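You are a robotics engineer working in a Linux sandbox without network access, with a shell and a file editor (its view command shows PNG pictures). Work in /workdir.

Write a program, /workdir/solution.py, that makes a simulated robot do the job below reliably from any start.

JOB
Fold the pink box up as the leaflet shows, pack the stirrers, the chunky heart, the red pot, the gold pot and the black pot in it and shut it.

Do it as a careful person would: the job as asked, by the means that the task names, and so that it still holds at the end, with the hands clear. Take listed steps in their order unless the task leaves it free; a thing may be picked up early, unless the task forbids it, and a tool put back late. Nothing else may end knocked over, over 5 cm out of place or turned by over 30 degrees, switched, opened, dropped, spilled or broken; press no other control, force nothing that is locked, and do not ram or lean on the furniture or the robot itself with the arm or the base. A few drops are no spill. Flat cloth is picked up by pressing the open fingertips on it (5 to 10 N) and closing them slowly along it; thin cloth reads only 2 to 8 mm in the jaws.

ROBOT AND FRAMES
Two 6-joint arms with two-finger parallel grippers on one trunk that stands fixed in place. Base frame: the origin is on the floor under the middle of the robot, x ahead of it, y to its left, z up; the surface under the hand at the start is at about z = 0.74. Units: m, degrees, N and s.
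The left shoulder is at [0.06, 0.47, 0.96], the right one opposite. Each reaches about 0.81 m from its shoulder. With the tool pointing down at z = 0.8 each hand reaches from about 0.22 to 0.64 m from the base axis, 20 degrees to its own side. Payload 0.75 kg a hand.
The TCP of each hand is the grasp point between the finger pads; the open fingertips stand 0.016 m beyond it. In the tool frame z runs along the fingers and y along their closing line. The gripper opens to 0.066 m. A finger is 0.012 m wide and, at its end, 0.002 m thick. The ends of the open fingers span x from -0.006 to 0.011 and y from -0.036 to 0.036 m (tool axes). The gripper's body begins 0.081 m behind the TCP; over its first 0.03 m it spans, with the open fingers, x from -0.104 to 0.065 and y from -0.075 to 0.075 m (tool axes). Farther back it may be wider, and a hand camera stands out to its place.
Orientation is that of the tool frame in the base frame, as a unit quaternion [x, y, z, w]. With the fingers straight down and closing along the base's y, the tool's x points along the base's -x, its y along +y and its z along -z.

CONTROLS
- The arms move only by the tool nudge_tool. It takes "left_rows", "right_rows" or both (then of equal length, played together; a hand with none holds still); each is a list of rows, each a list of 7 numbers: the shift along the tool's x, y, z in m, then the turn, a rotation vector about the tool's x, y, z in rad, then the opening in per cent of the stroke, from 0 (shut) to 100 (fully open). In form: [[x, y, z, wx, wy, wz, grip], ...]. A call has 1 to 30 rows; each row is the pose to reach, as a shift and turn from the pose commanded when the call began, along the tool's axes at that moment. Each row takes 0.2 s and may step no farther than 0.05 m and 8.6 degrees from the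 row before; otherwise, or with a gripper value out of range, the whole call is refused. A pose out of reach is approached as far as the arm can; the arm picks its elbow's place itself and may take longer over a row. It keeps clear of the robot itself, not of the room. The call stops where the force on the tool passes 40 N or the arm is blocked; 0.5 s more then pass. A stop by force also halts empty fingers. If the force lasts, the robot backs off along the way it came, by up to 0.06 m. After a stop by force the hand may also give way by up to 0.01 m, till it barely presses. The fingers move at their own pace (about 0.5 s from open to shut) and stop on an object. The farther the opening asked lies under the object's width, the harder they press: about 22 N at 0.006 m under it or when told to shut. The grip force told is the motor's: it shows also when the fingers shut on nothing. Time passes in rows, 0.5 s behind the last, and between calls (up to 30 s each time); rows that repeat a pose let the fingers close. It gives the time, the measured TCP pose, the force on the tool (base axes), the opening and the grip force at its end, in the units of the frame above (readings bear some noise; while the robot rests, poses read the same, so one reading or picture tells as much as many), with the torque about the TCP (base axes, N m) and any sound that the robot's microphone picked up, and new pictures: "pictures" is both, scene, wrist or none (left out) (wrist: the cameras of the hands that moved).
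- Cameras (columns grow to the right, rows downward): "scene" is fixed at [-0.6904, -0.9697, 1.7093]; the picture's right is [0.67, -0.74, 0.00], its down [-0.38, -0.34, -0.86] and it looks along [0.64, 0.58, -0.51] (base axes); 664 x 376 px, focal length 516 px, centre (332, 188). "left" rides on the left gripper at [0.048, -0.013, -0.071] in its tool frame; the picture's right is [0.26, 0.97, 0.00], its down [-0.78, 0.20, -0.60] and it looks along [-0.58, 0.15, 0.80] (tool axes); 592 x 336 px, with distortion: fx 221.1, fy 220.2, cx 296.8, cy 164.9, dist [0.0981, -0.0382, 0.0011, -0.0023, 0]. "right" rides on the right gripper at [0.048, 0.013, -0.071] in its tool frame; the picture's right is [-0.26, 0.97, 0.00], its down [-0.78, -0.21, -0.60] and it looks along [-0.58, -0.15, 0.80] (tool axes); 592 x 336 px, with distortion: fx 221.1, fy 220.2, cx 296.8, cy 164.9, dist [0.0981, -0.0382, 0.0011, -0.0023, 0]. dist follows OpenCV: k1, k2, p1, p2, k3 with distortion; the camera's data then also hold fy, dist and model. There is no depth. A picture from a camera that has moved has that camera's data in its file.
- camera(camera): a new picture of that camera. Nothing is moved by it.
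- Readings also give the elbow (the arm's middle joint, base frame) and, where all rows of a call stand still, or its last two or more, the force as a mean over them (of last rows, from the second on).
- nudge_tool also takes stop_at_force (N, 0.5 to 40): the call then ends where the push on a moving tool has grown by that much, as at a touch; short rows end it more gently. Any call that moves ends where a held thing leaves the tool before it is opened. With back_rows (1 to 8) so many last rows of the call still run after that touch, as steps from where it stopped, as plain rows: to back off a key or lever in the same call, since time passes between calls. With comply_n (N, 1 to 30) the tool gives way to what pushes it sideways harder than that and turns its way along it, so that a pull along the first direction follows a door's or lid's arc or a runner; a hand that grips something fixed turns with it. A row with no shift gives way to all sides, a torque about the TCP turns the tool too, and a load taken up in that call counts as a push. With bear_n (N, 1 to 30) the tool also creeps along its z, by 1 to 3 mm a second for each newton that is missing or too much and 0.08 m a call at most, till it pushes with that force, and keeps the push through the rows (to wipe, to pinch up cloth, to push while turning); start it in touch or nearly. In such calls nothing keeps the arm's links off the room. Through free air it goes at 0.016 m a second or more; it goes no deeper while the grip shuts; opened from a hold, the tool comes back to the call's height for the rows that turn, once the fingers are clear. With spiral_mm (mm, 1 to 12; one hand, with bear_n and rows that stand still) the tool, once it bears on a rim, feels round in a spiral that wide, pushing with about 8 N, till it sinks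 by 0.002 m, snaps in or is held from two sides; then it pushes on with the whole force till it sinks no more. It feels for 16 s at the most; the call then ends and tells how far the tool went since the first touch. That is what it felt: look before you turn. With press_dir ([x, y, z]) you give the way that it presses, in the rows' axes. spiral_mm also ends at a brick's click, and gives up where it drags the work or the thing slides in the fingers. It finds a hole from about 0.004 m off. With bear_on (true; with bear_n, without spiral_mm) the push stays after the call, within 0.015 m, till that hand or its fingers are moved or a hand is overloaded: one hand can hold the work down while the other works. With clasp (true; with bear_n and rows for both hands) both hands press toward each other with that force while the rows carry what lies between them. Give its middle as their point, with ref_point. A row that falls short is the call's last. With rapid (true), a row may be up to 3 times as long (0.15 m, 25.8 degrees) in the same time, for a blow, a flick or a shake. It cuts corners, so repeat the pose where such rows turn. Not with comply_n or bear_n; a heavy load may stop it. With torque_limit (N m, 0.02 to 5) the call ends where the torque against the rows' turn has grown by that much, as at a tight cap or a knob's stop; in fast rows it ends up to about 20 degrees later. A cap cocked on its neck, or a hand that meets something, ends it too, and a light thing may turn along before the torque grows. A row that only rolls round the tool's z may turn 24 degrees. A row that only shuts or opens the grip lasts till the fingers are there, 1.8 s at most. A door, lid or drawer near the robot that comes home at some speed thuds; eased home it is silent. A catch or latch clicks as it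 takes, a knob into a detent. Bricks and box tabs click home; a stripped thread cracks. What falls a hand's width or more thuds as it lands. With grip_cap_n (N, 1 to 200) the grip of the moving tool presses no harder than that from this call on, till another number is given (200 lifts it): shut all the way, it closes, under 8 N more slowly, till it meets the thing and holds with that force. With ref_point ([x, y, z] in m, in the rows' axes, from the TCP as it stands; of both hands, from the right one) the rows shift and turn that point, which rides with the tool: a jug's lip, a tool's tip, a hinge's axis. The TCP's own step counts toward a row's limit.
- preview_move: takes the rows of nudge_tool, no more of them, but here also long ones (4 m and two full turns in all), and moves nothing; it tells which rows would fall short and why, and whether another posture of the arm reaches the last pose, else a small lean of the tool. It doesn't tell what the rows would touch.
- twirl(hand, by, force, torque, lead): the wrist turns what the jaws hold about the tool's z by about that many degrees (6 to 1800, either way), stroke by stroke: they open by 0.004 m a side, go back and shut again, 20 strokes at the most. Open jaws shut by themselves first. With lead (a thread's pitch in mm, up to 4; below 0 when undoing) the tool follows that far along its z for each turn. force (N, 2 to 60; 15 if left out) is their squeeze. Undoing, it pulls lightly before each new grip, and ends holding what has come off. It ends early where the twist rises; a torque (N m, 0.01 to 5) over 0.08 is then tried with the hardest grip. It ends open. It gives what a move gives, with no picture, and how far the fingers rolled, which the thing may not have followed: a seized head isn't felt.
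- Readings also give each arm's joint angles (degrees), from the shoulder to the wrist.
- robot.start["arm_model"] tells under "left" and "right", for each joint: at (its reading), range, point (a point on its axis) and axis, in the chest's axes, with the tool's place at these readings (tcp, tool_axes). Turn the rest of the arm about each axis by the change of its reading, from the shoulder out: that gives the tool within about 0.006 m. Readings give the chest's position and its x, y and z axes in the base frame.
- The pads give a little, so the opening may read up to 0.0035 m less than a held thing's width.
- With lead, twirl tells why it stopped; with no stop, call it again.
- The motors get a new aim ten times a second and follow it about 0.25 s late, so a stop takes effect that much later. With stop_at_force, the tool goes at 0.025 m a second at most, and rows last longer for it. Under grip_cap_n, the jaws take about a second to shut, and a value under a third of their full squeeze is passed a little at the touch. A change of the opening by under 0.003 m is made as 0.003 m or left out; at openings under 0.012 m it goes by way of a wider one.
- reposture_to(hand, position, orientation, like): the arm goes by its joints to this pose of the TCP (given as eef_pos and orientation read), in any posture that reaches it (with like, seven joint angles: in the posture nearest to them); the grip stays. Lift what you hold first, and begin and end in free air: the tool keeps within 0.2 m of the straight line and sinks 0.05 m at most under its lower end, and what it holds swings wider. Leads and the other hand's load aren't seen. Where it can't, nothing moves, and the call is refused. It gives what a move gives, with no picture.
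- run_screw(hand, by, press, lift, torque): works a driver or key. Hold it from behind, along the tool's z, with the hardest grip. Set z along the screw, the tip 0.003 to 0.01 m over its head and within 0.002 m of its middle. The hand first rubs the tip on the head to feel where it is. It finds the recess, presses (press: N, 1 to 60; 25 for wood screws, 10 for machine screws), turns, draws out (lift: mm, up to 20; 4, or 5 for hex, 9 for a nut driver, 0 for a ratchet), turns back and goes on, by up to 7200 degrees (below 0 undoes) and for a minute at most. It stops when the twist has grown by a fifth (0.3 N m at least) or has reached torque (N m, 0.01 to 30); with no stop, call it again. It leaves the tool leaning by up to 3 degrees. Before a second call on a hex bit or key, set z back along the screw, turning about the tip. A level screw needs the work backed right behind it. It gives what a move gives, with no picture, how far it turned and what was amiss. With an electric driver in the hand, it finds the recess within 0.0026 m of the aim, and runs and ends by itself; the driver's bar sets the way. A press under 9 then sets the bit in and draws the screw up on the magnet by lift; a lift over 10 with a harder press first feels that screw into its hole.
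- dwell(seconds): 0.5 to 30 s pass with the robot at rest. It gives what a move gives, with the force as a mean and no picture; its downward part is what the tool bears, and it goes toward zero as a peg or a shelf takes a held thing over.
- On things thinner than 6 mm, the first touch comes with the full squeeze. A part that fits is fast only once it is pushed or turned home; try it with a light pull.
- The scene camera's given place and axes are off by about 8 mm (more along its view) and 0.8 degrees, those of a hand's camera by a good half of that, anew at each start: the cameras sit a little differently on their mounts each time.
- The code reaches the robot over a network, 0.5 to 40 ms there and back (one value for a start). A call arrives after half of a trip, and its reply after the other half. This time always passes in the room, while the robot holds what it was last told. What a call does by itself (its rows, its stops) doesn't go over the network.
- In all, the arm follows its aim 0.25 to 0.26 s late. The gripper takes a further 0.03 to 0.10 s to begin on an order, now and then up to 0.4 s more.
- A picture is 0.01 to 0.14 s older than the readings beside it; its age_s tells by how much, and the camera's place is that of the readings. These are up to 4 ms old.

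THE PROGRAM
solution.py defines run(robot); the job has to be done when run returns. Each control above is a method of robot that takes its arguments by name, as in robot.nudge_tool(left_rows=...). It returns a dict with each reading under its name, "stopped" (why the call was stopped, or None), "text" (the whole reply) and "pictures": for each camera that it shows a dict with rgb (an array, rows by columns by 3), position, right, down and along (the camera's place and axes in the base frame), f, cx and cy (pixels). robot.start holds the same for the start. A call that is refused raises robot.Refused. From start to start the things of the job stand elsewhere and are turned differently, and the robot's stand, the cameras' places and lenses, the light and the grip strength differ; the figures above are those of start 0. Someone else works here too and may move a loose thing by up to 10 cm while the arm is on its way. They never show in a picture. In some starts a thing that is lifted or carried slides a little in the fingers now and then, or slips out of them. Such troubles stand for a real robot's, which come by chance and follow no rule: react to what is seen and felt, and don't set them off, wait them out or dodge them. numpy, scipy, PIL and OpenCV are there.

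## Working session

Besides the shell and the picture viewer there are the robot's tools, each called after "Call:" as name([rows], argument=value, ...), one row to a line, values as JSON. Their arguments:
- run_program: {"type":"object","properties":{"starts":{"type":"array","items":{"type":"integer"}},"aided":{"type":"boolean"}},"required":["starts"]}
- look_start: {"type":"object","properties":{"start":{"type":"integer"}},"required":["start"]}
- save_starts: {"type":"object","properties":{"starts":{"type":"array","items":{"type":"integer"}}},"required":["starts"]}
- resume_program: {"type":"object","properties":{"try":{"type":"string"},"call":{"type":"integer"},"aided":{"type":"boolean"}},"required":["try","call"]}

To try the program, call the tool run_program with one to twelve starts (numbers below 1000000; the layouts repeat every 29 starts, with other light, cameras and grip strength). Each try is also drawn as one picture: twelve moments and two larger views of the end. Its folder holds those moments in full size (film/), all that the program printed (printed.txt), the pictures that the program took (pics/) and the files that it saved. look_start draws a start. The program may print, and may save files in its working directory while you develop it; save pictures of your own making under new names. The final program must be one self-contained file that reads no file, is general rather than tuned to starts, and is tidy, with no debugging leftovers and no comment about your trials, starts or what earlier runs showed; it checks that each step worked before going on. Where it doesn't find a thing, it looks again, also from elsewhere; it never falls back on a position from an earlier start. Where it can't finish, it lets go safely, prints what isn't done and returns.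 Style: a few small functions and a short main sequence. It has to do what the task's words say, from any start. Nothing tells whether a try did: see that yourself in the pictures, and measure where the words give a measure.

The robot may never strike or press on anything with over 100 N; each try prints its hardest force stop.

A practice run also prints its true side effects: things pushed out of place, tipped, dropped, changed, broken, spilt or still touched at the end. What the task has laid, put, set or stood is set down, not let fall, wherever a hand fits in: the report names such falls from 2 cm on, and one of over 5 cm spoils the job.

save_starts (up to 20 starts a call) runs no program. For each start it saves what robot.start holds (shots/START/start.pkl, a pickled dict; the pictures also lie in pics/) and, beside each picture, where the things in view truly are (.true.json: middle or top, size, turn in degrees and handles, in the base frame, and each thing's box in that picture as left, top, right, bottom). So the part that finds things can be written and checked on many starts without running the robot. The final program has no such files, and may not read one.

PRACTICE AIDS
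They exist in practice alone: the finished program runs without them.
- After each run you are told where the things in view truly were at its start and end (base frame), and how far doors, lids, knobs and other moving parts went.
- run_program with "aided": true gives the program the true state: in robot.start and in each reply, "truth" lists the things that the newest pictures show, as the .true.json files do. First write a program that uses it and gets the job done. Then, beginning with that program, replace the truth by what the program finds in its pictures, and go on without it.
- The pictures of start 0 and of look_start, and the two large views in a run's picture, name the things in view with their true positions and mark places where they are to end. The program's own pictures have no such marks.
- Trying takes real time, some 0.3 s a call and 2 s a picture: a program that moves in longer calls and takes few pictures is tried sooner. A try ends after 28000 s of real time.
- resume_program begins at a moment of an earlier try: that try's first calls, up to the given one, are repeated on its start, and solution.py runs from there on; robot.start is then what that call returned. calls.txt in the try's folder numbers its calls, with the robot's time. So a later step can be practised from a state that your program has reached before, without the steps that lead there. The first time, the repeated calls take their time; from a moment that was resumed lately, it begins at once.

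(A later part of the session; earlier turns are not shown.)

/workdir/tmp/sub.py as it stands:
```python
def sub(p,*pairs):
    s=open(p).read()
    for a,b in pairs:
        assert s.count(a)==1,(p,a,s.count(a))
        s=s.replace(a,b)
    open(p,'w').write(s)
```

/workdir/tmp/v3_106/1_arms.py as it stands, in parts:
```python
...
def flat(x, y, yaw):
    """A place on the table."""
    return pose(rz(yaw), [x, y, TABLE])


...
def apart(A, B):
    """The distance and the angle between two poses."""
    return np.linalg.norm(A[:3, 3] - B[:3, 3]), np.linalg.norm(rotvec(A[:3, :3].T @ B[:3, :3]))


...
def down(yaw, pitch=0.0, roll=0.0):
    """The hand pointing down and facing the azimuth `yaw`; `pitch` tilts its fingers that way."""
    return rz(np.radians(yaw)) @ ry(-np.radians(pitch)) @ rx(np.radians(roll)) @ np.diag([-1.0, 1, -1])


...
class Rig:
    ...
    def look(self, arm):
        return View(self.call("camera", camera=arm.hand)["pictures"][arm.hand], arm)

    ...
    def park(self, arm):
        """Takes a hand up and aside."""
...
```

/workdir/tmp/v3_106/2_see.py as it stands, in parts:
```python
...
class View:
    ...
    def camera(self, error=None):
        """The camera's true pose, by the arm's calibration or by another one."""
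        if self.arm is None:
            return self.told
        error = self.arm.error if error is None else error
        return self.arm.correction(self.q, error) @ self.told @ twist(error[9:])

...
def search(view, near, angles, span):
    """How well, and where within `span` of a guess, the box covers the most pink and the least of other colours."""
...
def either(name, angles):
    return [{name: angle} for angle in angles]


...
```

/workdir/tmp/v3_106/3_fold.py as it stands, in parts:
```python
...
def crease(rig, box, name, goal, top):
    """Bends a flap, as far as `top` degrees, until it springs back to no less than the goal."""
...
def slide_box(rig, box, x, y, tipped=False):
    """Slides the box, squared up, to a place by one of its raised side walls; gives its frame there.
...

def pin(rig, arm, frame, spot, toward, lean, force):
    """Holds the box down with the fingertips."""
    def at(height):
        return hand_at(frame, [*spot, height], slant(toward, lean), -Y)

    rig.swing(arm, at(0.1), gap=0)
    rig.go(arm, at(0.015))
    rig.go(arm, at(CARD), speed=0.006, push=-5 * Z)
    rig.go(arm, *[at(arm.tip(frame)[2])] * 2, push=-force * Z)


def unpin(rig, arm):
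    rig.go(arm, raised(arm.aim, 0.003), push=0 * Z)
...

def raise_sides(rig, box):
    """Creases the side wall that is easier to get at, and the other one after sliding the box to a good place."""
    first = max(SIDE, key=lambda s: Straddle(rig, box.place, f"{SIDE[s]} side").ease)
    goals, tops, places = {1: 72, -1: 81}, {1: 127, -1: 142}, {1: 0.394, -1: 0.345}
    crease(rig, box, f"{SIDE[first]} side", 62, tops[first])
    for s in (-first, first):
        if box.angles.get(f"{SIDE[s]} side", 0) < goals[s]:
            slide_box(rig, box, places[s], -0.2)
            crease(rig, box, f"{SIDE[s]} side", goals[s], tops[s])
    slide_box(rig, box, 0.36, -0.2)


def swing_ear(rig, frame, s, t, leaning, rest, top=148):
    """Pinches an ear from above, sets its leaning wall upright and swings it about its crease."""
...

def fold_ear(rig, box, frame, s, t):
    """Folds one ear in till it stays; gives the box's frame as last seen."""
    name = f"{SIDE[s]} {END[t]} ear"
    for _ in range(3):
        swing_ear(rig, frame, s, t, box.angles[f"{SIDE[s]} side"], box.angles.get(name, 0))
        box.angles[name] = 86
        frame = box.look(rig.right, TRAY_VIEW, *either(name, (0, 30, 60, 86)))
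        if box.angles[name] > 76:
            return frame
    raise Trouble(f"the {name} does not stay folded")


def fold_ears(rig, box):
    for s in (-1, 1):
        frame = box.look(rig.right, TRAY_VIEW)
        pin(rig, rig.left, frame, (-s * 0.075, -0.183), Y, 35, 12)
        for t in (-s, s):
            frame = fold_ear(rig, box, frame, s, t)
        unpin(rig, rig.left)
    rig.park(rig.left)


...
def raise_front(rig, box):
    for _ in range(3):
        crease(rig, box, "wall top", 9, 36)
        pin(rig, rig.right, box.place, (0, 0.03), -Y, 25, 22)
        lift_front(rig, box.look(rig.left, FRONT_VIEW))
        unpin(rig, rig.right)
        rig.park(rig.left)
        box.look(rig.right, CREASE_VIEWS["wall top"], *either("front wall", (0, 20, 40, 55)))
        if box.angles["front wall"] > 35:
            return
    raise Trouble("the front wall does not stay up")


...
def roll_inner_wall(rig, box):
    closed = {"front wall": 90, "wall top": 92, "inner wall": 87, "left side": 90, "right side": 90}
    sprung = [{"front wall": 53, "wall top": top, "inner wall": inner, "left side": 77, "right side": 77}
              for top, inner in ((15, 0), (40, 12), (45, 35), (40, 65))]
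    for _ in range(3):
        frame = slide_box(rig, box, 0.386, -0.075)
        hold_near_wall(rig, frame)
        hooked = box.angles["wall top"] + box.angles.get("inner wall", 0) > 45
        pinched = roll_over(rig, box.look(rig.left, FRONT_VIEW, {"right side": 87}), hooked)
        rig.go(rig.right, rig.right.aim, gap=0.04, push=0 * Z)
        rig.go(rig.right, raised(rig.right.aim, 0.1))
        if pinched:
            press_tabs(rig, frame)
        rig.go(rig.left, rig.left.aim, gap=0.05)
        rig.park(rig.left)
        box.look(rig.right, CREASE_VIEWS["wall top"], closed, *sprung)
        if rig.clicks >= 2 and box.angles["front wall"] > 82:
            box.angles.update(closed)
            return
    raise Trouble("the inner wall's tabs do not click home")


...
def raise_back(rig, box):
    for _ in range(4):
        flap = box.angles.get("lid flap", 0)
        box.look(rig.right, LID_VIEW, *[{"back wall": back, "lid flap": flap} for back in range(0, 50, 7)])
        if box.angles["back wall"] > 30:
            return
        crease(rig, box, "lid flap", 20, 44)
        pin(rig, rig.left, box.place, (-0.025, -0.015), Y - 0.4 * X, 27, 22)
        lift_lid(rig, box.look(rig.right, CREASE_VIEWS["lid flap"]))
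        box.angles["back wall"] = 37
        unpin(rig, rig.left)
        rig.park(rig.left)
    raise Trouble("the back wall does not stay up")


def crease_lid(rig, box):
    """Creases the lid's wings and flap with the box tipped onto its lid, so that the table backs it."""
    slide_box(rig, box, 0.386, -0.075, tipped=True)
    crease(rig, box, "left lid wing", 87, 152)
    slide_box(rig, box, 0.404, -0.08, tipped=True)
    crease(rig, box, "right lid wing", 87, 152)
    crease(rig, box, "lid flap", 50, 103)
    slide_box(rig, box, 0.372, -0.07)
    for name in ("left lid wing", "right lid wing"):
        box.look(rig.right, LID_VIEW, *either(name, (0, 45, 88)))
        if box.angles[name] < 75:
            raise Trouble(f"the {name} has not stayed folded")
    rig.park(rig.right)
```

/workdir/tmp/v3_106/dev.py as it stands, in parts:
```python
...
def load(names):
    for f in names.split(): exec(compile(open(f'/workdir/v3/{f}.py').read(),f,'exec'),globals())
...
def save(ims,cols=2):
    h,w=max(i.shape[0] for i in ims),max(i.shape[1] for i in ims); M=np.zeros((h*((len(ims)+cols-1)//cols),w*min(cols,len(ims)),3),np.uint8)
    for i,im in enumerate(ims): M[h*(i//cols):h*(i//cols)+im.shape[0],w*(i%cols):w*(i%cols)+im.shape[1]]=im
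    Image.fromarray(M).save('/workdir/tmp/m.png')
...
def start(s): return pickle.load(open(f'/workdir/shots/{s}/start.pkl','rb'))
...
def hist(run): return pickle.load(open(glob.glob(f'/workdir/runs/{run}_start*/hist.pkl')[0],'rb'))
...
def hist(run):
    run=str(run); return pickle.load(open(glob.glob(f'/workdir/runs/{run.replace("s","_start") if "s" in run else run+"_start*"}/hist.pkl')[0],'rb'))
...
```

```bash
cd /workdir && cat > solution.py <<'EOF'
import numpy as np
def run(robot):
    s = robot.start
    for k in ("left_eef_pos","left_contact_force","right_eef_pos","right_contact_force","right_finger_gap","stopped"):
        print(k, s.get(k))
    for cam in ("scene","left","right"):
        r = robot.camera(camera=cam)
EOF
ls runs/106_start181/pics | sed -n 1,200p | tr '\n' ' '
```

```text
000_left.json 000_left.png 000_right.json 000_right.png 000_scene.json 000_scene.png 006_right.json 006_right.png 008_right.json 008_right.png 011_right.json 011_right.png 013_right.json 013_right.png 016_right.json 016_right.png 021_left.json 021_left.png 024_left.json 024_left.png 026_left.json 026_left.png 029_left.json 029_left.png 031_left.json 031_left.png 035_right.json 035_right.png 038_right.json 038_right.png 060_right.json 060_right.png 082_right.json 082_right.png 100_right.json 100_right.png 103_right.json 103_right.png 112_right.json 112_right.png 114_right.json 114_right.png 130_right.json 130_right.png 150_right.json 150_right.png 165_right.json 165_right.png 182_right.json 182_right.png 204_right.json 204_right.png 222_right.json 222_right.png 225_right.json 225_right.png 233_right.json 233_right.png 235_right.json 235_right.png 252_right.json 252_right.png 254_right.json 254_right.png 262_right.json 262_right.png 264_right.json 264_right.png 281_right.json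 281_right.png 294_right.json 294_right.png 298_right.json 298_right.png 315_right.json 315_right.png 317_right.json 317_right.png 328_right.json 328_right.png 346_right.json 346_right.png 364_right.json 364_right.png 382_right.json 382_right.png 391_right.json 391_right.png 406_right.json 406_right.png 417_right.json 417_right.png 421_right.json 421_right.png 
```

Call:
resume_program(try="106_start181", call=266, aided=true)

```text
start 181: the program ran to its end; ended at 510 s after 3 calls; force stops 0; side effects: kit box right front ear is still touched; kit box right back ear is still touched; picture: runs/108_start181/film.png
truly, at the start (base frame, m): pink box middle [0.414, -0.136, 0.741], turned 170.0 degrees; stirrers middle [0.528, 0.24, 0.748], turned -75.0 degrees; pink box inside top [0.414, -0.138, 0.743], turned 170.0 degrees; chunky heart middle [0.631, 0.252, 0.749], turned 89.0 degrees; red pot middle [0.349, 0.149, 0.755], turned 163.0 degrees; gold pot middle [0.499, 0.35, 0.755], turned 85.0 degrees; black pot middle [0.485, 0.124, 0.755], turned 43.0 degrees; pink box right side middle [0.293, -0.116, 0.741], turned to 0.0 degrees (shut 90.0, open 0.0); pink box right front ear middle [0.312, -0.005, 0.741], turned to -0.0 degrees (shut 90.0, open 0.0); pink box front wall middle [0.433, -0.026, 0.741], turned to -0.0 degrees (shut 90.0, open 0.0); pink box wall top middle [0.438, 0.003, 0.741], turned to -0.0 degrees (shut 90.0, open 0.0); pink box inner wall middle [0.442, 0.031, 0.741], turned to -0.0 degrees (shut 90.0, open 0.0); pink box right back ear middle [0.275, -0.226, 0.741], turned to 0.0 degrees (shut 90.0, open 0.0); pink box back wall middle [0.395, -0.247, 0.741], turned to -0.0 degrees (shut 90.0, open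 0.0); pink box left side middle [0.534, -0.157, 0.741], turned to 0.0 degrees (shut 90.0, open 0.0); pink box left front ear middle [0.553, -0.046, 0.741], turned to -0.0 degrees (shut 90.0, open 0.0)
truly, at the end (base frame, m): pink box middle [0.311, -0.238, 0.741], turned 149.0 degrees; stirrers middle [0.528, 0.24, 0.748], turned -75.0 degrees; chunky heart middle [0.631, 0.252, 0.749], turned 89.0 degrees; red pot middle [0.349, 0.149, 0.755], turned 163.0 degrees; gold pot middle [0.499, 0.35, 0.755], turned 85.0 degrees; black pot middle [0.485, 0.124, 0.755], turned 43.0 degrees; pink box right front ear middle [0.288, -0.142, 0.766], turned to 115.1 degrees (shut 90.0, open 0.0); pink box right side middle [0.229, -0.189, 0.767], turned to 92.1 degrees (shut 90.0, open 0.0); pink box front wall middle [0.369, -0.141, 0.742], turned to 0.7 degrees (shut 90.0, open 0.0); pink box inner wall middle [0.398, -0.092, 0.743], turned to 0.4 degrees (shut 90.0, open 0.0); pink box wall top middle [0.383, -0.116, 0.742], turned to 0.1 degrees (shut 90.0, open 0.0); pink box left front ear middle [0.416, -0.2, 0.771], turned to 84.8 degrees (shut 90.0, open 0.0); pink box left side middle [0.397, -0.289, 0.767], turned to 82.1 degrees (shut 90.0, open 0.0); pink box right back ear middle [0.181, -0.289, 0.767], turned to 19.2 degrees (shut 90.0, open 0.0); pink box back wall middle [0.254, -0.334, 0.741], turned to 0.0 degrees (shut 90.0, open 0.0); pink box left back ear middle [0.329, -0.348, 0.771], turned to 85.9 degrees (shut 90.0, open 0.0)
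truly, parts that move: pink box right side turns from 90 (shut) to 0 (open) degrees: 0 at the start, 0 to 92.1 on the way, 92.1 at the end; pink box right front ear turns from 90 (shut) to 0 (open) degrees: -0 at the start, -0.8 to 115.1 on the way, 115.1 at the end; pink box front wall turns from 90 (shut) to 0 (open) degrees: -0 at the start, -2 to 0.7 on the way, 0.7 at the end; pink box wall top turns from 90 (shut) to 0 (open) degrees: -0 at the start, -0.1 to 0.4 on the way, 0.1 at the end; pink box inner wall turns from 90 (shut) to 0 (open) degrees: -0 at the start, -0 to 0.9 on the way, 0.4 at the end; pink box right back ear turns from 90 (shut) to 0 (open) degrees: 0 at the start, -0.9 to 19.2 on the way, 19.2 at the end; pink box back wall turns from 90 (shut) to 0 (open) degrees: -0 at the start, -0.6 to 0.5 on the way, 0 at the end; pink box left side turns from 90 (shut) to 0 (open) degrees: 0 at the start, 0 to 82.5 on the way, 82.1 at the end
left_eef_pos [0.435, -0.0121, 0.7528]
left_contact_force [1.2, -4.3, 5.4]
right_eef_pos [0.293, -0.1497, 0.7862]
right_contact_force [5.9, 7.9, -1.2]
right_finger_gap 0.0021
stopped None
```

```bash
cd /workdir && ls runs/107_start181/pics runs/108_start181/pics | tail -20; python3 - <<'EOF'
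from PIL import Image
import glob
fs = sorted(glob.glob('runs/107_start181/pics/*.png'))[-3:] + sorted(glob.glob('runs/108_start181/pics/*.png'))[-3:]
print(fs)
W,H=664,376
m=Image.new('RGB',(W*3,H*2))
for i,f in enumerate(fs):
    m.paste(Image.open(f),(W*(i%3),H*(i//3)))
m.save('tmp/m.png')
EOF
```

```text
runs/107_start181/pics:
306_scene.json
306_scene.png

runs/108_start181/pics:
311_scene.json
311_scene.png
312_left.json
312_left.png
313_right.json
313_right.png
['runs/107_start181/pics/306_scene.png', 'runs/108_start181/pics/311_scene.png', 'runs/108_start181/pics/312_left.png', 'runs/108_start181/pics/313_right.png']
```

View /workdir/tmp/m.png

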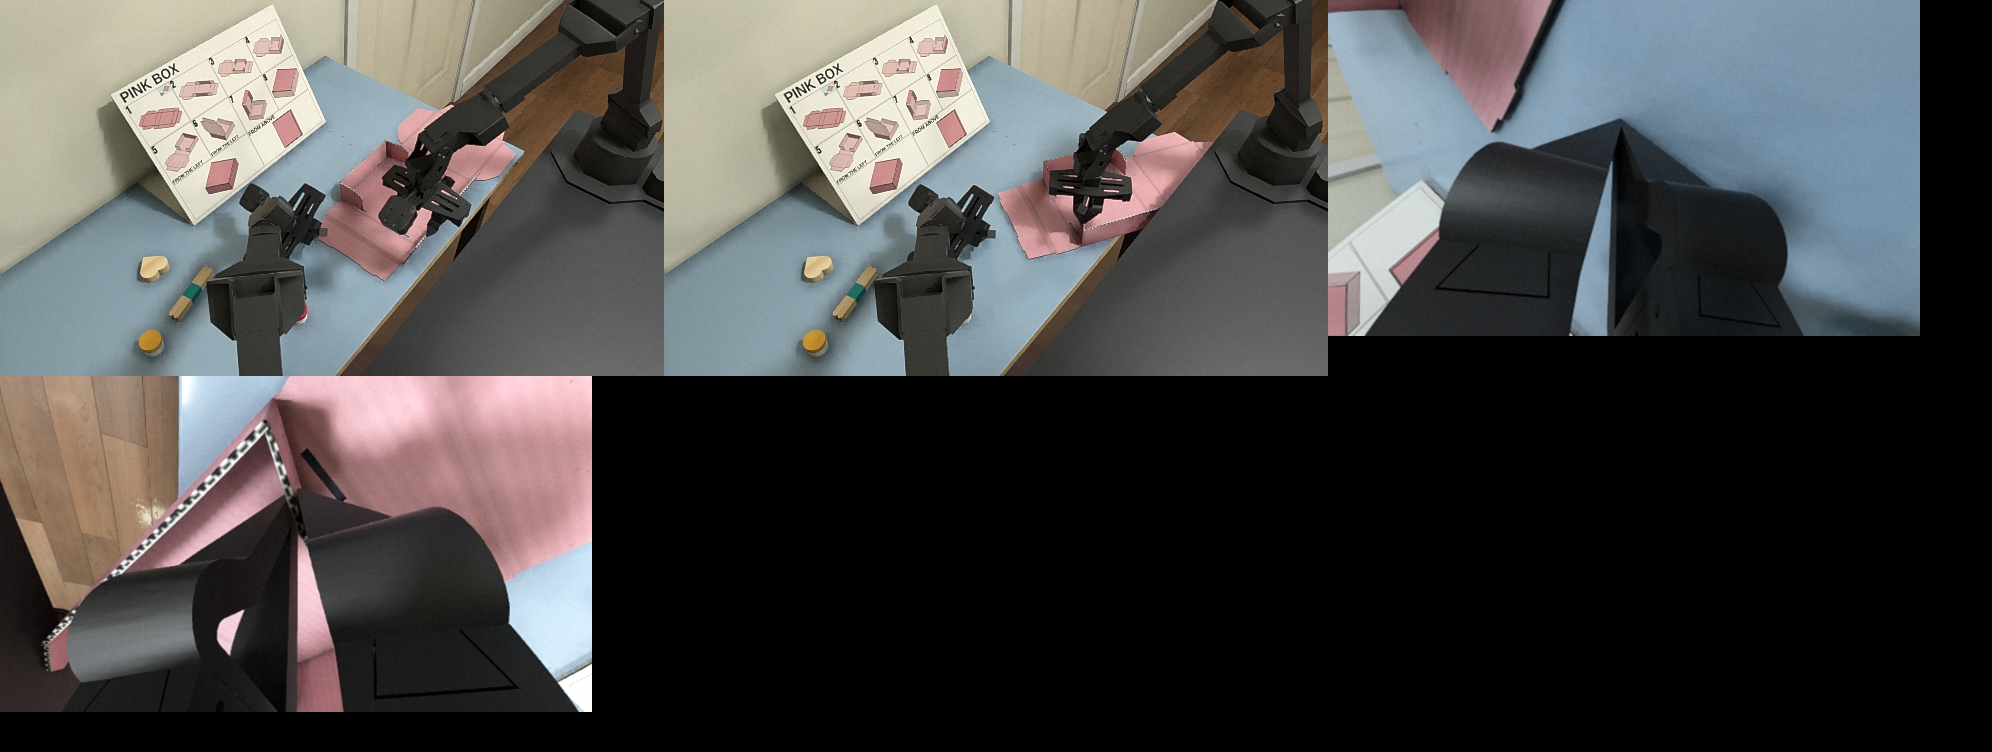

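```bash
cd /workdir; ls runs | sed 's/_start.*//' | sort | uniq -c | tail -30; ls runs/10[0-5]*/log.txt 2>/dev/null | head -50
```

```text
     10 079
      2 080
      1 081
      8 082
      6 083
     10 084
     12 085
      1 086
      1 087
      1 088
      1 089
      1 090
      1 091
     10 092
      2 093
      1 094
      1 095
      1 096
      6 097
      1 098
     10 099
     10 100
      9 101
      1 102
      1 103
      1 104
      1 105
     10 106
      1 107
      1 108
runs/102_start170/log.txt
runs/104_start170/log.txt
runs/105_start170/log.txt
```

```bash
cd /workdir && ls runs/*/log.txt | sed 's/runs\///; s/\/log.txt//' | awk -F_ '$1>=79' | tr '\n' ' '; echo; for f in runs/097*/log.txt runs/085*/log.txt; do echo $f; sed -n '/SNAP fold_ears/,/SNAP raise_front/p' $f | grep '#' | sed 's/\[[0-9]*\] #[0-9]*r //' | cut -c1-60 | tr '\n' '|'; echo; done
```

```text
080_start110 080_start114 081_start110 082_start91 082_start92 082_start93 082_start94 082_start95 082_start96 082_start97 082_start98 086_start141 089_start141 090_start141 091_start141 093_start149 093_start154 094_start154 097_start31 097_start33 097_start34 097_start35 097_start36 097_start37 098_start33 099_start51 099_start52 099_start53 099_start54 099_start55 099_start56 099_start57 099_start58 099_start59 099_start60 102_start170 104_start170 105_start170 
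runs/097_start31/log.txt
0.86 [ 361 -200  180] [-5  4  1] |0.87 [ 363 -202  181] [-5  3  0] LBE:86/86|0.84 [ 369 -201  183] [-5  2  1] LFE:88/87|0.85 [ 369 -201  182] [-5  2  0] |0.79 [ 367 -201  182] [-4  3  1] RFE:90/87|0.80 [ 365 -201  182] [-5  2  1] RBE:87/88|
runs/097_start33/log.txt
0.74 [ 360 -199  180] [ 2 -1 -1] |0.81 [ 361 -201  181] [ 2 -2 -1] LBE:86/86|0.86 [ 360 -202  180] [ 2 -3 -1] LFE:87/86|0.85 [ 360 -202  180] [ 3 -3 -1] |0.81 [ 358 -202  180] [ 4 -2 -1] RFE:86/87|0.81 [ 356 -202  180] [ 3 -2 -1] RBE:87/88|
runs/097_start34/log.txt
0.76 [ 361 -200  180] [-5  0  0] |0.83 [ 364 -201  181] [-6  0  0] LBE:86/86|0.86 [ 369 -200  182] [-5  0  0] LFE:87/86|0.86 [ 369 -200  182] [-5  0  0] |0.79 [ 365 -200  181] [-5  1 -1] RFE:86/87|0.82 [ 364 -200  181] [-6  0 -1] RBE:87/87|
runs/097_start35/log.txt
0.73 [ 361 -199  180] [ 5 -2  0] |0.81 [ 361 -202  179] [ 5 -3 -1] LBE:85/85|0.85 [ 363 -202  180] [ 5 -3  0] LFE:88/87|0.86 [ 364 -202  180] [ 6 -3  0] |0.83 [ 363 -202  179] [ 6 -3 -1] RFE:86/88|0.81 [ 360 -202  179] [ 5 -3  0] RBE:87/88|
runs/097_start36/log.txt
0.88 [ 362 -198  180] [-4  3  0] |0.88 [ 364 -200  181] [-4  2  0] LBE:85/86|0.86 [ 367 -199  182] [-4  2  0] LFE:88/86|0.87 [ 366 -198  182] [-4  2  0] |0.80 [ 364 -196  181] [-3  3  0] RFE:90/87|0.80 [ 362 -196  181] [-5  2  0] RBE:87/87|
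runs/097_start37/log.txt
0.75 [ 359 -199  180] [-2 -2  0] |0.82 [ 361 -201  180] [-2 -2  0] LBE:86/86|0.86 [ 362 -201  181] [-2 -2  0] LFE:85/86|0.87 [ 362 -200  181] [-1 -2  0] |0.83 [ 361 -200  180] [-1 -2  0] RFE:88/88|0.81 [ 358 -199  180] [-2 -1  0] RBE:87/88|
runs/085*/log.txt
sed: can't read runs/085*/log.txt: No such file or directory
```

Call:
resume_program(try="106_start181", call=264, aided=true)

```text
start 181: the program ran to its end; ended at 502 s after 3 calls; force stops 0; side effects: kit box inner is still touched; kit box right front ear is still touched; picture: runs/109_start181/film.png
truly, at the start (base frame, m): pink box middle [0.414, -0.136, 0.741], turned 170.0 degrees; stirrers middle [0.528, 0.24, 0.748], turned -75.0 degrees; pink box inside top [0.414, -0.138, 0.743], turned 170.0 degrees; chunky heart middle [0.631, 0.252, 0.749], turned 89.0 degrees; red pot middle [0.349, 0.149, 0.755], turned 163.0 degrees; gold pot middle [0.499, 0.35, 0.755], turned 85.0 degrees; black pot middle [0.485, 0.124, 0.755], turned 43.0 degrees; pink box right side middle [0.293, -0.116, 0.741], turned to 0.0 degrees (shut 90.0, open 0.0); pink box right front ear middle [0.312, -0.005, 0.741], turned to -0.0 degrees (shut 90.0, open 0.0); pink box front wall middle [0.433, -0.026, 0.741], turned to -0.0 degrees (shut 90.0, open 0.0); pink box wall top middle [0.438, 0.003, 0.741], turned to -0.0 degrees (shut 90.0, open 0.0); pink box inner wall middle [0.442, 0.031, 0.741], turned to -0.0 degrees (shut 90.0, open 0.0); pink box right back ear middle [0.275, -0.226, 0.741], turned to 0.0 degrees (shut 90.0, open 0.0); pink box back wall middle [0.395, -0.247, 0.741], turned to -0.0 degrees (shut 90.0, open 0.0); pink box left side middle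 [0.534, -0.157, 0.741], turned to 0.0 degrees (shut 90.0, open 0.0); pink box left front ear middle [0.553, -0.046, 0.741], turned to -0.0 degrees (shut 90.0, open 0.0)
truly, at the end (base frame, m): pink box middle [0.369, -0.202, 0.742], turned -179.0 degrees; stirrers middle [0.528, 0.24, 0.748], turned -75.0 degrees; chunky heart middle [0.631, 0.252, 0.749], turned 89.0 degrees; red pot middle [0.349, 0.149, 0.755], turned 163.0 degrees; gold pot middle [0.499, 0.35, 0.755], turned 85.0 degrees; pink box right front ear middle [0.27, -0.091, 0.767], turned to 0.1 degrees (shut 90.0, open 0.0); pink box inner wall middle [0.365, -0.033, 0.741], turned to 0.1 degrees (shut 90.0, open 0.0); pink box wall top middle [0.366, -0.061, 0.741], turned to -0.1 degrees (shut 90.0, open 0.0); pink box front wall middle [0.366, -0.09, 0.741], turned to 0.4 degrees (shut 90.0, open 0.0); pink box left front ear middle [0.438, -0.115, 0.771], turned to 85.6 degrees (shut 90.0, open 0.0); pink box right side middle [0.272, -0.204, 0.768], turned to 90.2 degrees (shut 90.0, open 0.0); pink box left side middle [0.468, -0.2, 0.767], turned to 82.5 degrees (shut 90.0, open 0.0); pink box right back ear middle [0.274, -0.316, 0.768], turned to -0.9 degrees (shut 90.0, open 0.0); pink box back wall middle [0.371, -0.314, 0.742], turned to -0.7 degrees (shut 90.0, open 0.0); pink box left back ear middle [0.442, -0.285, 0.772], turned to 86.7 degrees (shut 90.0, open 0.0); box leaflet middle [0.748, -0.075, 0.873], turned -90.0 degrees
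truly, parts that move: pink box right side turns from 90 (shut) to 0 (open) degrees: 0 at the start, 0 to 90.2 on the way, 90.2 at the end; pink box right front ear turns from 90 (shut) to 0 (open) degrees: -0 at the start, -0.8 to 0.1 on the way, 0.1 at the end; pink box front wall turns from 90 (shut) to 0 (open) degrees: -0 at the start, -0 to 0.4 on the way, 0.4 at the end; pink box wall top turns from 90 (shut) to 0 (open) degrees: -0 at the start, -0.1 to -0 on the way, -0.1 at the end; pink box inner wall turns from 90 (shut) to 0 (open) degrees: -0 at the start, -0 to 0.1 on the way, 0.1 at the end; pink box right back ear turns from 90 (shut) to 0 (open) degrees: 0 at the start, -0.9 to 0 on the way, -0.9 at the end; pink box back wall turns from 90 (shut) to 0 (open) degrees: -0 at the start, -0.7 to -0 on the way, -0.7 at the end; pink box left side turns from 90 (shut) to 0 (open) degrees: 0 at the start, 0 to 82.5 on the way, 82.5 at the end
left_eef_pos [0.4434, -0.0091, 0.7554]
left_contact_force [8.0, -8.6, 4.9]
right_eef_pos [0.27, -0.082, 0.7871]
right_contact_force [-7.6, -10.1, 7.2]
right_finger_gap 0.0018
stopped None
```

```bash
cd /workdir && python3 - <<'EOF'
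from PIL import Image
import glob
fs = sorted(glob.glob('runs/109_start181/pics/*.png'))[-3:]
print(fs)
W,H=664,376
m=Image.new('RGB',(W*3,H))
for i,f in enumerate(fs):
    m.paste(Image.open(f),(W*(i%3),H*(i//3)))
m.save('tmp/m.png')
EOF
```

```text
['runs/109_start181/pics/309_scene.png', 'runs/109_start181/pics/310_left.png', 'runs/109_start181/pics/311_right.png']
```

View /workdir/tmp/m.png

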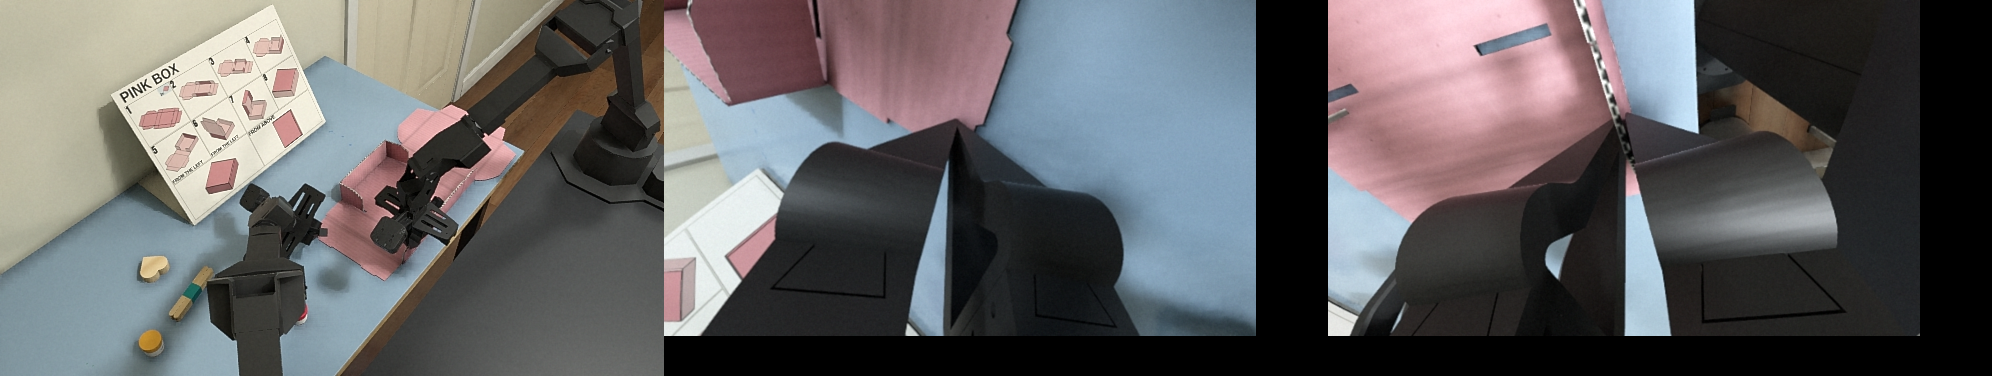

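```bash
cd /workdir && python3 - <<'EOF'
import pickle, glob, re, numpy as np
np.set_printoptions(precision=1, suppress=True, linewidth=200)
for d in sorted(glob.glob('runs/09[79]_start*')):
    log=open(d+'/log.txt').read()
    a=int(re.search(r'SNAP fold_ears (\d+)',log).group(1)); b=int(re.search(r'SNAP raise_front (\d+)',log).group(1))
    h=[x for x in pickle.load(open(d+'/hist.pkl','rb')) if a<x[0]<=b and 'left_eef_pos' in x[2]]
    out=[]
    prev=False
    for i,(n,name,r) in enumerate(h):
        low=r['left_eef_pos'][2]<0.766
        if low and not prev and i+9<len(h):
            seg=h[i:i+9]
            out.append(' '.join(f"{x[2]['left_eef_pos'][2]*1e3-740:.1f}/{x[2]['left_contact_force'][2]:.0f}" for x in (seg[0],seg[1],seg[2],seg[6],seg[8])))
        prev=low
    print(d[5:], ' || '.join(out))
EOF
```

```text
097_start31 21.2/10 20.6/17 20.6/17 20.6/15 20.6/15 || 25.0/8 24.6/9 24.5/10 24.2/9 24.2/10
097_start33 25.0/4 14.5/14 14.2/5 14.3/6 14.3/6 || 23.0/4 11.6/11 11.6/5 11.7/7 11.7/7
097_start34 19.4/12 19.4/9 19.4/10 19.4/9 19.5/9 || 21.7/11 21.6/5 21.6/5 21.4/6 21.7/6
097_start35 21.7/10 21.5/8 21.5/9 21.5/9 21.5/10 || 22.5/10 22.4/9 22.3/10 22.3/10 22.3/10
097_start36 24.3/6 14.5/15 14.8/3 14.8/5 15.0/5 || 25.4/5 15.7/12 15.7/4 15.7/6 15.8/6
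097_start37 16.0/11 16.0/9 15.9/10 15.9/8 16.0/9 || 15.6/10 15.5/9 15.5/8 15.7/10 15.7/8
099_start51 24.0/5 12.2/11 12.2/9 12.2/8 12.1/10 || 25.1/5 12.2/12 12.2/5 12.4/6 12.4/7
099_start52 20.1/12 20.1/6 20.1/8 20.0/8 20.0/8 || 23.0/11 23.0/6 23.0/6 23.3/6 23.2/6
099_start53 20.8/14 20.7/6 20.7/7 20.7/8 20.7/8 || 22.1/11 22.0/9 22.1/7 22.1/9 22.1/10
099_start54 25.8/5 14.4/11 13.9/15 13.9/13 13.9/13 || 13.4/9 13.3/12 13.3/12 13.2/13 13.2/12
099_start55 21.3/10 21.1/6 21.1/4 21.5/6 21.5/7 || 21.1/10 20.9/14 20.9/13 20.8/12 20.8/14
099_start56 16.0/11 16.2/3 16.2/3 16.3/3 16.3/4 || 14.8/10 14.8/7 14.8/6 14.9/6 14.8/7
099_start57 18.8/10 18.8/10 18.7/9 18.7/10 18.7/10 || 20.2/9 20.2/8 20.1/8 19.9/10 19.9/9
099_start58 13.4/9 13.4/7 13.5/7 13.4/8 13.4/8 || 13.4/11 13.4/7 13.4/7 13.4/7 13.4/6
099_start59 13.3/10 13.0/14 13.0/14 13.0/14 13.1/13 || 13.4/11 13.5/9 13.4/10 13.4/10 13.3/10
099_start60 21.2/12 20.9/9 21.0/10 21.0/9 21.0/10 || 24.9/7 24.6/7 24.6/6 24.8/7 24.8/8
```

```bash
cd /workdir && python3 - <<'EOF'
import pickle, glob, re, numpy as np
np.set_printoptions(precision=1, suppress=True, linewidth=200)
for d in sorted(glob.glob('runs/09[79]_start*')):
    log=open(d+'/log.txt').read()
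    H=pickle.load(open(d+'/hist.pkl','rb'))
    res=[]
    for s0,s1,hand in (('raise_front','roll_inner_wall','right'),('raise_back','crease_lid','left')):
        a=int(re.search(rf'SNAP {s0} (\d+)',log).group(1)); b=int(re.search(rf'SNAP {s1} (\d+)',log).group(1))
        h=[x for x in H if a<x[0]<=b and 'left_eef_pos' in x[2]]
        # the pin: a stretch where this hand is low and the other one moves
        other='left' if hand=='right' else 'right'
        for i in range(3,len(h)-6):
            r,p=h[i][2],h[i-1][2]
            if r[hand+'_eef_pos'][2]<0.775 and r[hand+'_finger_gap']<0.003 and np.linalg.norm(np.subtract(r[other+'_eef_pos'],p[other+'_eef_pos']))>0.02:
                res.append(' '.join(f"{x[2][hand+'_eef_pos'][2]*1e3-740:.1f}/{x[2][hand+'_contact_force'][2]:.0f}({np.linalg.norm(x[2][hand+'_contact_force']):.0f})" for x in (h[i-2],h[i-1],h[i+4])))
                break
    print(d[5:], ' || '.join(res))
EOF
```

```text
097_start31 16.4/11(11) 15.9/25(26) 15.7/26(27) || 25.1/14(17) 25.0/16(17) 24.8/17(18)
097_start33 14.4/21(22) 14.3/26(26) 14.5/23(23) || 13.7/14(17) 13.6/14(16) 13.7/15(16)
097_start34 16.4/9(9) 15.7/25(25) 15.7/24(24) || 21.8/15(15) 21.8/15(15) 21.7/18(18)
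097_start35 19.9/15(15) 19.7/17(17) 19.8/20(20) || 20.0/14(16) 20.0/14(16) 20.1/16(17)
097_start36 16.3/13(15) 16.1/22(22) 16.1/22(22) || 19.8/16(18) 19.8/16(18) 19.5/19(20)
097_start37 19.3/13(15) 18.6/28(29) 18.6/27(28) || 18.7/15(17) 18.7/16(16) 18.8/17(18)
099_start51 18.4/9(10) 18.2/18(18) 18.0/20(20) || 15.3/16(16) 15.3/17(18) 15.2/19(19)
099_start52 14.9/16(18) 14.8/23(23) 14.8/24(25) || 24.0/14(19) 23.9/14(18) 23.8/15(17)
099_start53 15.9/21(24) 15.7/21(22) 15.9/22(22) || 20.9/15(19) 20.9/16(17) 21.0/16(17)
099_start54 19.9/18(20) 19.8/22(23) 19.7/24(24) || 15.6/16(16) 15.7/17(17) 15.6/18(18)
099_start55 18.1/16(17) 17.9/18(19) 18.0/20(20) || 21.1/15(15) 21.1/15(16) 21.2/16(16)
099_start56 14.6/12(13) 14.1/29(29) 14.3/29(30) || 20.7/15(17) 20.6/15(17) 20.5/16(17)
099_start57 16.3/15(17) 16.0/19(19) 16.2/20(20) || 24.1/14(21) 24.1/15(21) 23.8/18(19)
099_start58 15.2/11(11) 14.7/24(25) 14.7/24(25) || 15.9/17(18) 16.1/17(17) 16.0/19(19)
099_start59 18.9/16(17) 18.6/24(24) 18.7/24(24) || 15.8/16(17) 15.7/15(18) 15.5/16(18)
099_start60 16.1/17(19) 15.7/31(32) 15.8/31(32) || 24.9/14(19) 24.9/15(19) 24.9/16(18)
```

```bash
cd /workdir && for f in runs/09[79]*/log.txt; do echo -n "${f:5:12} "; for seg in '/SNAP raise_front/,/SNAP roll_inner/' '/SNAP raise_back/,/SNAP crease_lid/'; do sed -n "${seg}p" $f | grep '#' | sed 's/\[[0-9]*\] #[0-9]*[rl] [0-9.]* //' | sed 's/\].*/]/' | tr -d '\n' | tr -s ' '; echo -n '  ||  '; done; echo; done
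```

```text
097_start31/ [ 362 -201 181][ 361 -206 183][ 363 -204 183][ 364 -206 182]  ||  [385 -79 181][386 -79 181][386 -75 181][385 -73 181][385 -74 181]  ||  
097_start33/ [ 353 -203 180][ 352 -206 181][ 356 -206 181][ 356 -204 181]  ||  [385 -77 181][387 -78 181][385 -72 181][386 -70 181][384 -69 181]  ||  
097_start34/ [ 361 -200 181][ 362 -202 182][ 362 -201 182][ 363 -201 182]  ||  [385 -77 180][385 -76 180][386 -72 180][385 -70 180][385 -70 180]  ||  
097_start35/ [ 357 -202 179][ 359 -203 180][ 360 -200 180][ 362 -203 180]  ||  [386 -81 179][387 -81 179][388 -79 179][388 -78 179][387 -78 179]  ||  
097_start36/ [ 361 -196 181][ 360 -201 182][ 362 -204 183][ 364 -205 183][ 361 -204 183]  ||  [386 -77 180][386 -78 180][387 -74 180][387 -74 180][387 -73 180]  ||  
097_start37/ [ 355 -199 180][ 356 -201 181][ 356 -200 181][ 357 -200 181]  ||  [383 -77 181][385 -77 181][385 -72 181][384 -71 181][385 -71 181]  ||  
099_start51/ [ 355 -198 180][ 355 -202 181][ 356 -202 181][ 357 -203 181]  ||  [384 -76 180][385 -77 180][386 -75 180][386 -75 180][386 -74 180]  ||  
099_start52/ [ 356 -200 180][ 355 -205 182][ 355 -204 182][ 356 -202 182]  ||  [380 -79 181][381 -78 181][382 -77 181][381 -75 180][380 -75 180]  ||  
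099_start53/ [ 358 -199 180][ 358 -200 181][ 362 -198 181][ 361 -198 181]  ||  [380 -75 180][379 -75 180][380 -74 181][380 -74 181][379 -76 180]  ||  
099_start54/ [ 361 -203 180][ 362 -207 181][ 364 -206 181][ 364 -207 181]  ||  [384 -77 180][385 -76 180][386 -70 180][385 -69 180][385 -70 180]  ||  
099_start55/ [ 357 -199 180][ 357 -202 181][ 361 -200 181][ 360 -201 181]  ||  [384 -76 180][384 -75 180][386 -70 180][386 -70 180][384 -70 180]  ||  
099_start56/ [ 356 -197 180][ 356 -200 181][ 360 -201 181][ 358 -200 181]  ||  [384 -76 181][385 -75 180][387 -74 181][386 -71 181][385 -71 181]  ||  
099_start57/ [ 361 -197 181][ 360 -200 182][ 363 -200 182][ 364 -201 181]  ||  [386 -75 181][387 -74 180][387 -71 181][386 -69 181][385 -69 181]  ||  
099_start58/ [ 363 -199 181][ 363 -202 183][ 366 -204 183][ 365 -203 182]  ||  [384 -74 181][385 -75 181][386 -74 181][387 -75 181][386 -75 181]  ||  
099_start59/ [ 359 -199 180][ 360 -201 181][ 360 -200 182][ 361 -202 181]  ||  [387 -76 180][388 -75 180][388 -75 180][387 -74 180][386 -74 180]  ||  
099_start60/ [ 357 -195 180][ 355 -199 180][ 357 -202 181][ 358 -200 181][ 359 -200 181]  ||  [383 -76 181][384 -74 181][385 -72 181][385 -72 181][383 -71 181]  ||  
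```

```bash
cd /workdir && cp -r v3 tmp/v3_pre110 && python3 - <<'EOF'
import sys; sys.path.insert(0,'tmp')
from sub import sub
sub('v3/3_fold.py',
('''def pin(rig, arm, frame, spot, toward, lean, force):
''','''def put_back(rig, box, x, y):
    """Slides the box back to its place if it was last seen well off it."""
    distance, turn = apart(box.place, flat(x, y, np.pi))
    if distance > 0.02 or turn > 0.12:
        slide_box(rig, box, x, y)


def pin(rig, arm, frame, spot, toward, lean):
'''),
('''* 2, push=-force * Z)


def unpin''','''* 2, push=-22 * Z)


def unpin'''),
('''def raise_sides(rig, box):
''','''# where the box lies while its ears and its front wall are raised, and while its inner wall is rolled in
EAR_PLACE, ROLL_PLACE = (0.36, -0.2), (0.386, -0.075)


def raise_sides(rig, box):
'''),
('''    slide_box(rig, box, 0.36, -0.2)


def swing_ear''','''    slide_box(rig, box, *EAR_PLACE)


def swing_ear'''),
('''def fold_ear(rig, box, frame, s, t):
    """Folds one ear in till it stays; gives the box's frame as last seen."""
    name = f"{SIDE[s]} {END[t]} ear"
    for _ in range(3):
        swing_ear(rig, frame, s, t, box.angles[f"{SIDE[s]} side"], box.angles.get(name, 0))
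        box.angles[name] = 86
        frame = box.look(rig.right, TRAY_VIEW, *either(name, (0, 30, 60, 86)))
        if box.angles[name] > 76:
            return frame
''','''def fold_ear(rig, box, s, t):
    """Folds one ear in till it stays, while the left hand holds the box down."""
    name = f"{SIDE[s]} {END[t]} ear"
    for _ in range(3):
        put_back(rig, box, *EAR_PLACE)
        frame = box.look(rig.right, TRAY_VIEW)
        pin(rig, rig.left, frame, (-s * 0.072, -0.171), Y, 35)
        swing_ear(rig, frame, s, t, box.angles[f"{SIDE[s]} side"], box.angles.get(name, 0))
        unpin(rig, rig.left)
        box.angles[name] = 86
        box.look(rig.right, TRAY_VIEW, *either(name, (0, 30, 60, 86)))
        if box.angles[name] > 76:
            return
'''),
('''    for s in (-1, 1):
        frame = box.look(rig.right, TRAY_VIEW)
        pin(rig, rig.left, frame, (-s * 0.075, -0.183), Y, 35, 12)
        for t in (-s, s):
            frame = fold_ear(rig, box, frame, s, t)
        unpin(rig, rig.left)
    rig.park(rig.left)
''','''    for s, t in ((-1, 1), (-1, -1), (1, -1), (1, 1)):
        fold_ear(rig, box, s, t)
    rig.park(rig.left)
'''),
('''        crease(rig, box, "wall top", 9, 36)
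        pin(rig, rig.right, box.place, (0, 0.03), -Y, 25, 22)
''','''        put_back(rig, box, *EAR_PLACE)
        crease(rig, box, "wall top", 9, 36)
        pin(rig, rig.right, box.place, (0, 0.03), -Y, 25)
'''),
('''        frame = slide_box(rig, box, 0.386, -0.075)
''','''        frame = slide_box(rig, box, *ROLL_PLACE)
'''),
('''        crease(rig, box, "lid flap", 20, 44)
        pin(rig, rig.left, box.place, (-0.025, -0.015), Y - 0.4 * X, 27, 22)
''','''        put_back(rig, box, *ROLL_PLACE)
        crease(rig, box, "lid flap", 20, 44)
        pin(rig, rig.left, box.place, (-0.025, -0.015), Y - 0.4 * X, 27)
'''),
('''    slide_box(rig, box, 0.386, -0.075, tipped=True)
''','''    slide_box(rig, box, *ROLL_PLACE, tipped=True)
'''),
)
EOF
grep -n "pin(" v3/[1-5]*.py
cat > v3/e_miss.py <<'EOF'
_pin, _count = pin, [0]
MISS = {}
def pin(rig, arm, frame, spot, toward, lean):
    _count[0] += 1
    which = 1 + int(abs(rig.robot.start["left_eef_pos"][0]) * 1e4) % 4
    if _count[0] == which:
        log("MISSING PIN", which)
        spot = (spot[0], -0.215)
    _pin(rig, arm, frame, spot, toward, lean)
    log("pin force", arm.force)
EOF
EXP=e_miss ./b3.sh roll_inner_wall
```

```text
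v3/3_fold.py:164:def pin(rig, arm, frame, spot, toward, lean):
v3/3_fold.py:175:def unpin(rig, arm):
v3/3_fold.py:222:        pin(rig, rig.left, frame, (-s * 0.072, -0.171), Y, 35)
v3/3_fold.py:224:        unpin(rig, rig.left)
v3/3_fold.py:255:        pin(rig, rig.right, box.place, (0, 0.03), -Y, 25)
v3/3_fold.py:257:        unpin(rig, rig.right)
v3/3_fold.py:352:    unpin(rig, right)
v3/3_fold.py:416:        pin(rig, rig.left, box.place, (-0.025, -0.015), Y - 0.4 * X, 27)
v3/3_fold.py:419:        unpin(rig, rig.left)
v3/5_shut.py:87:    unpin(rig, left)
```

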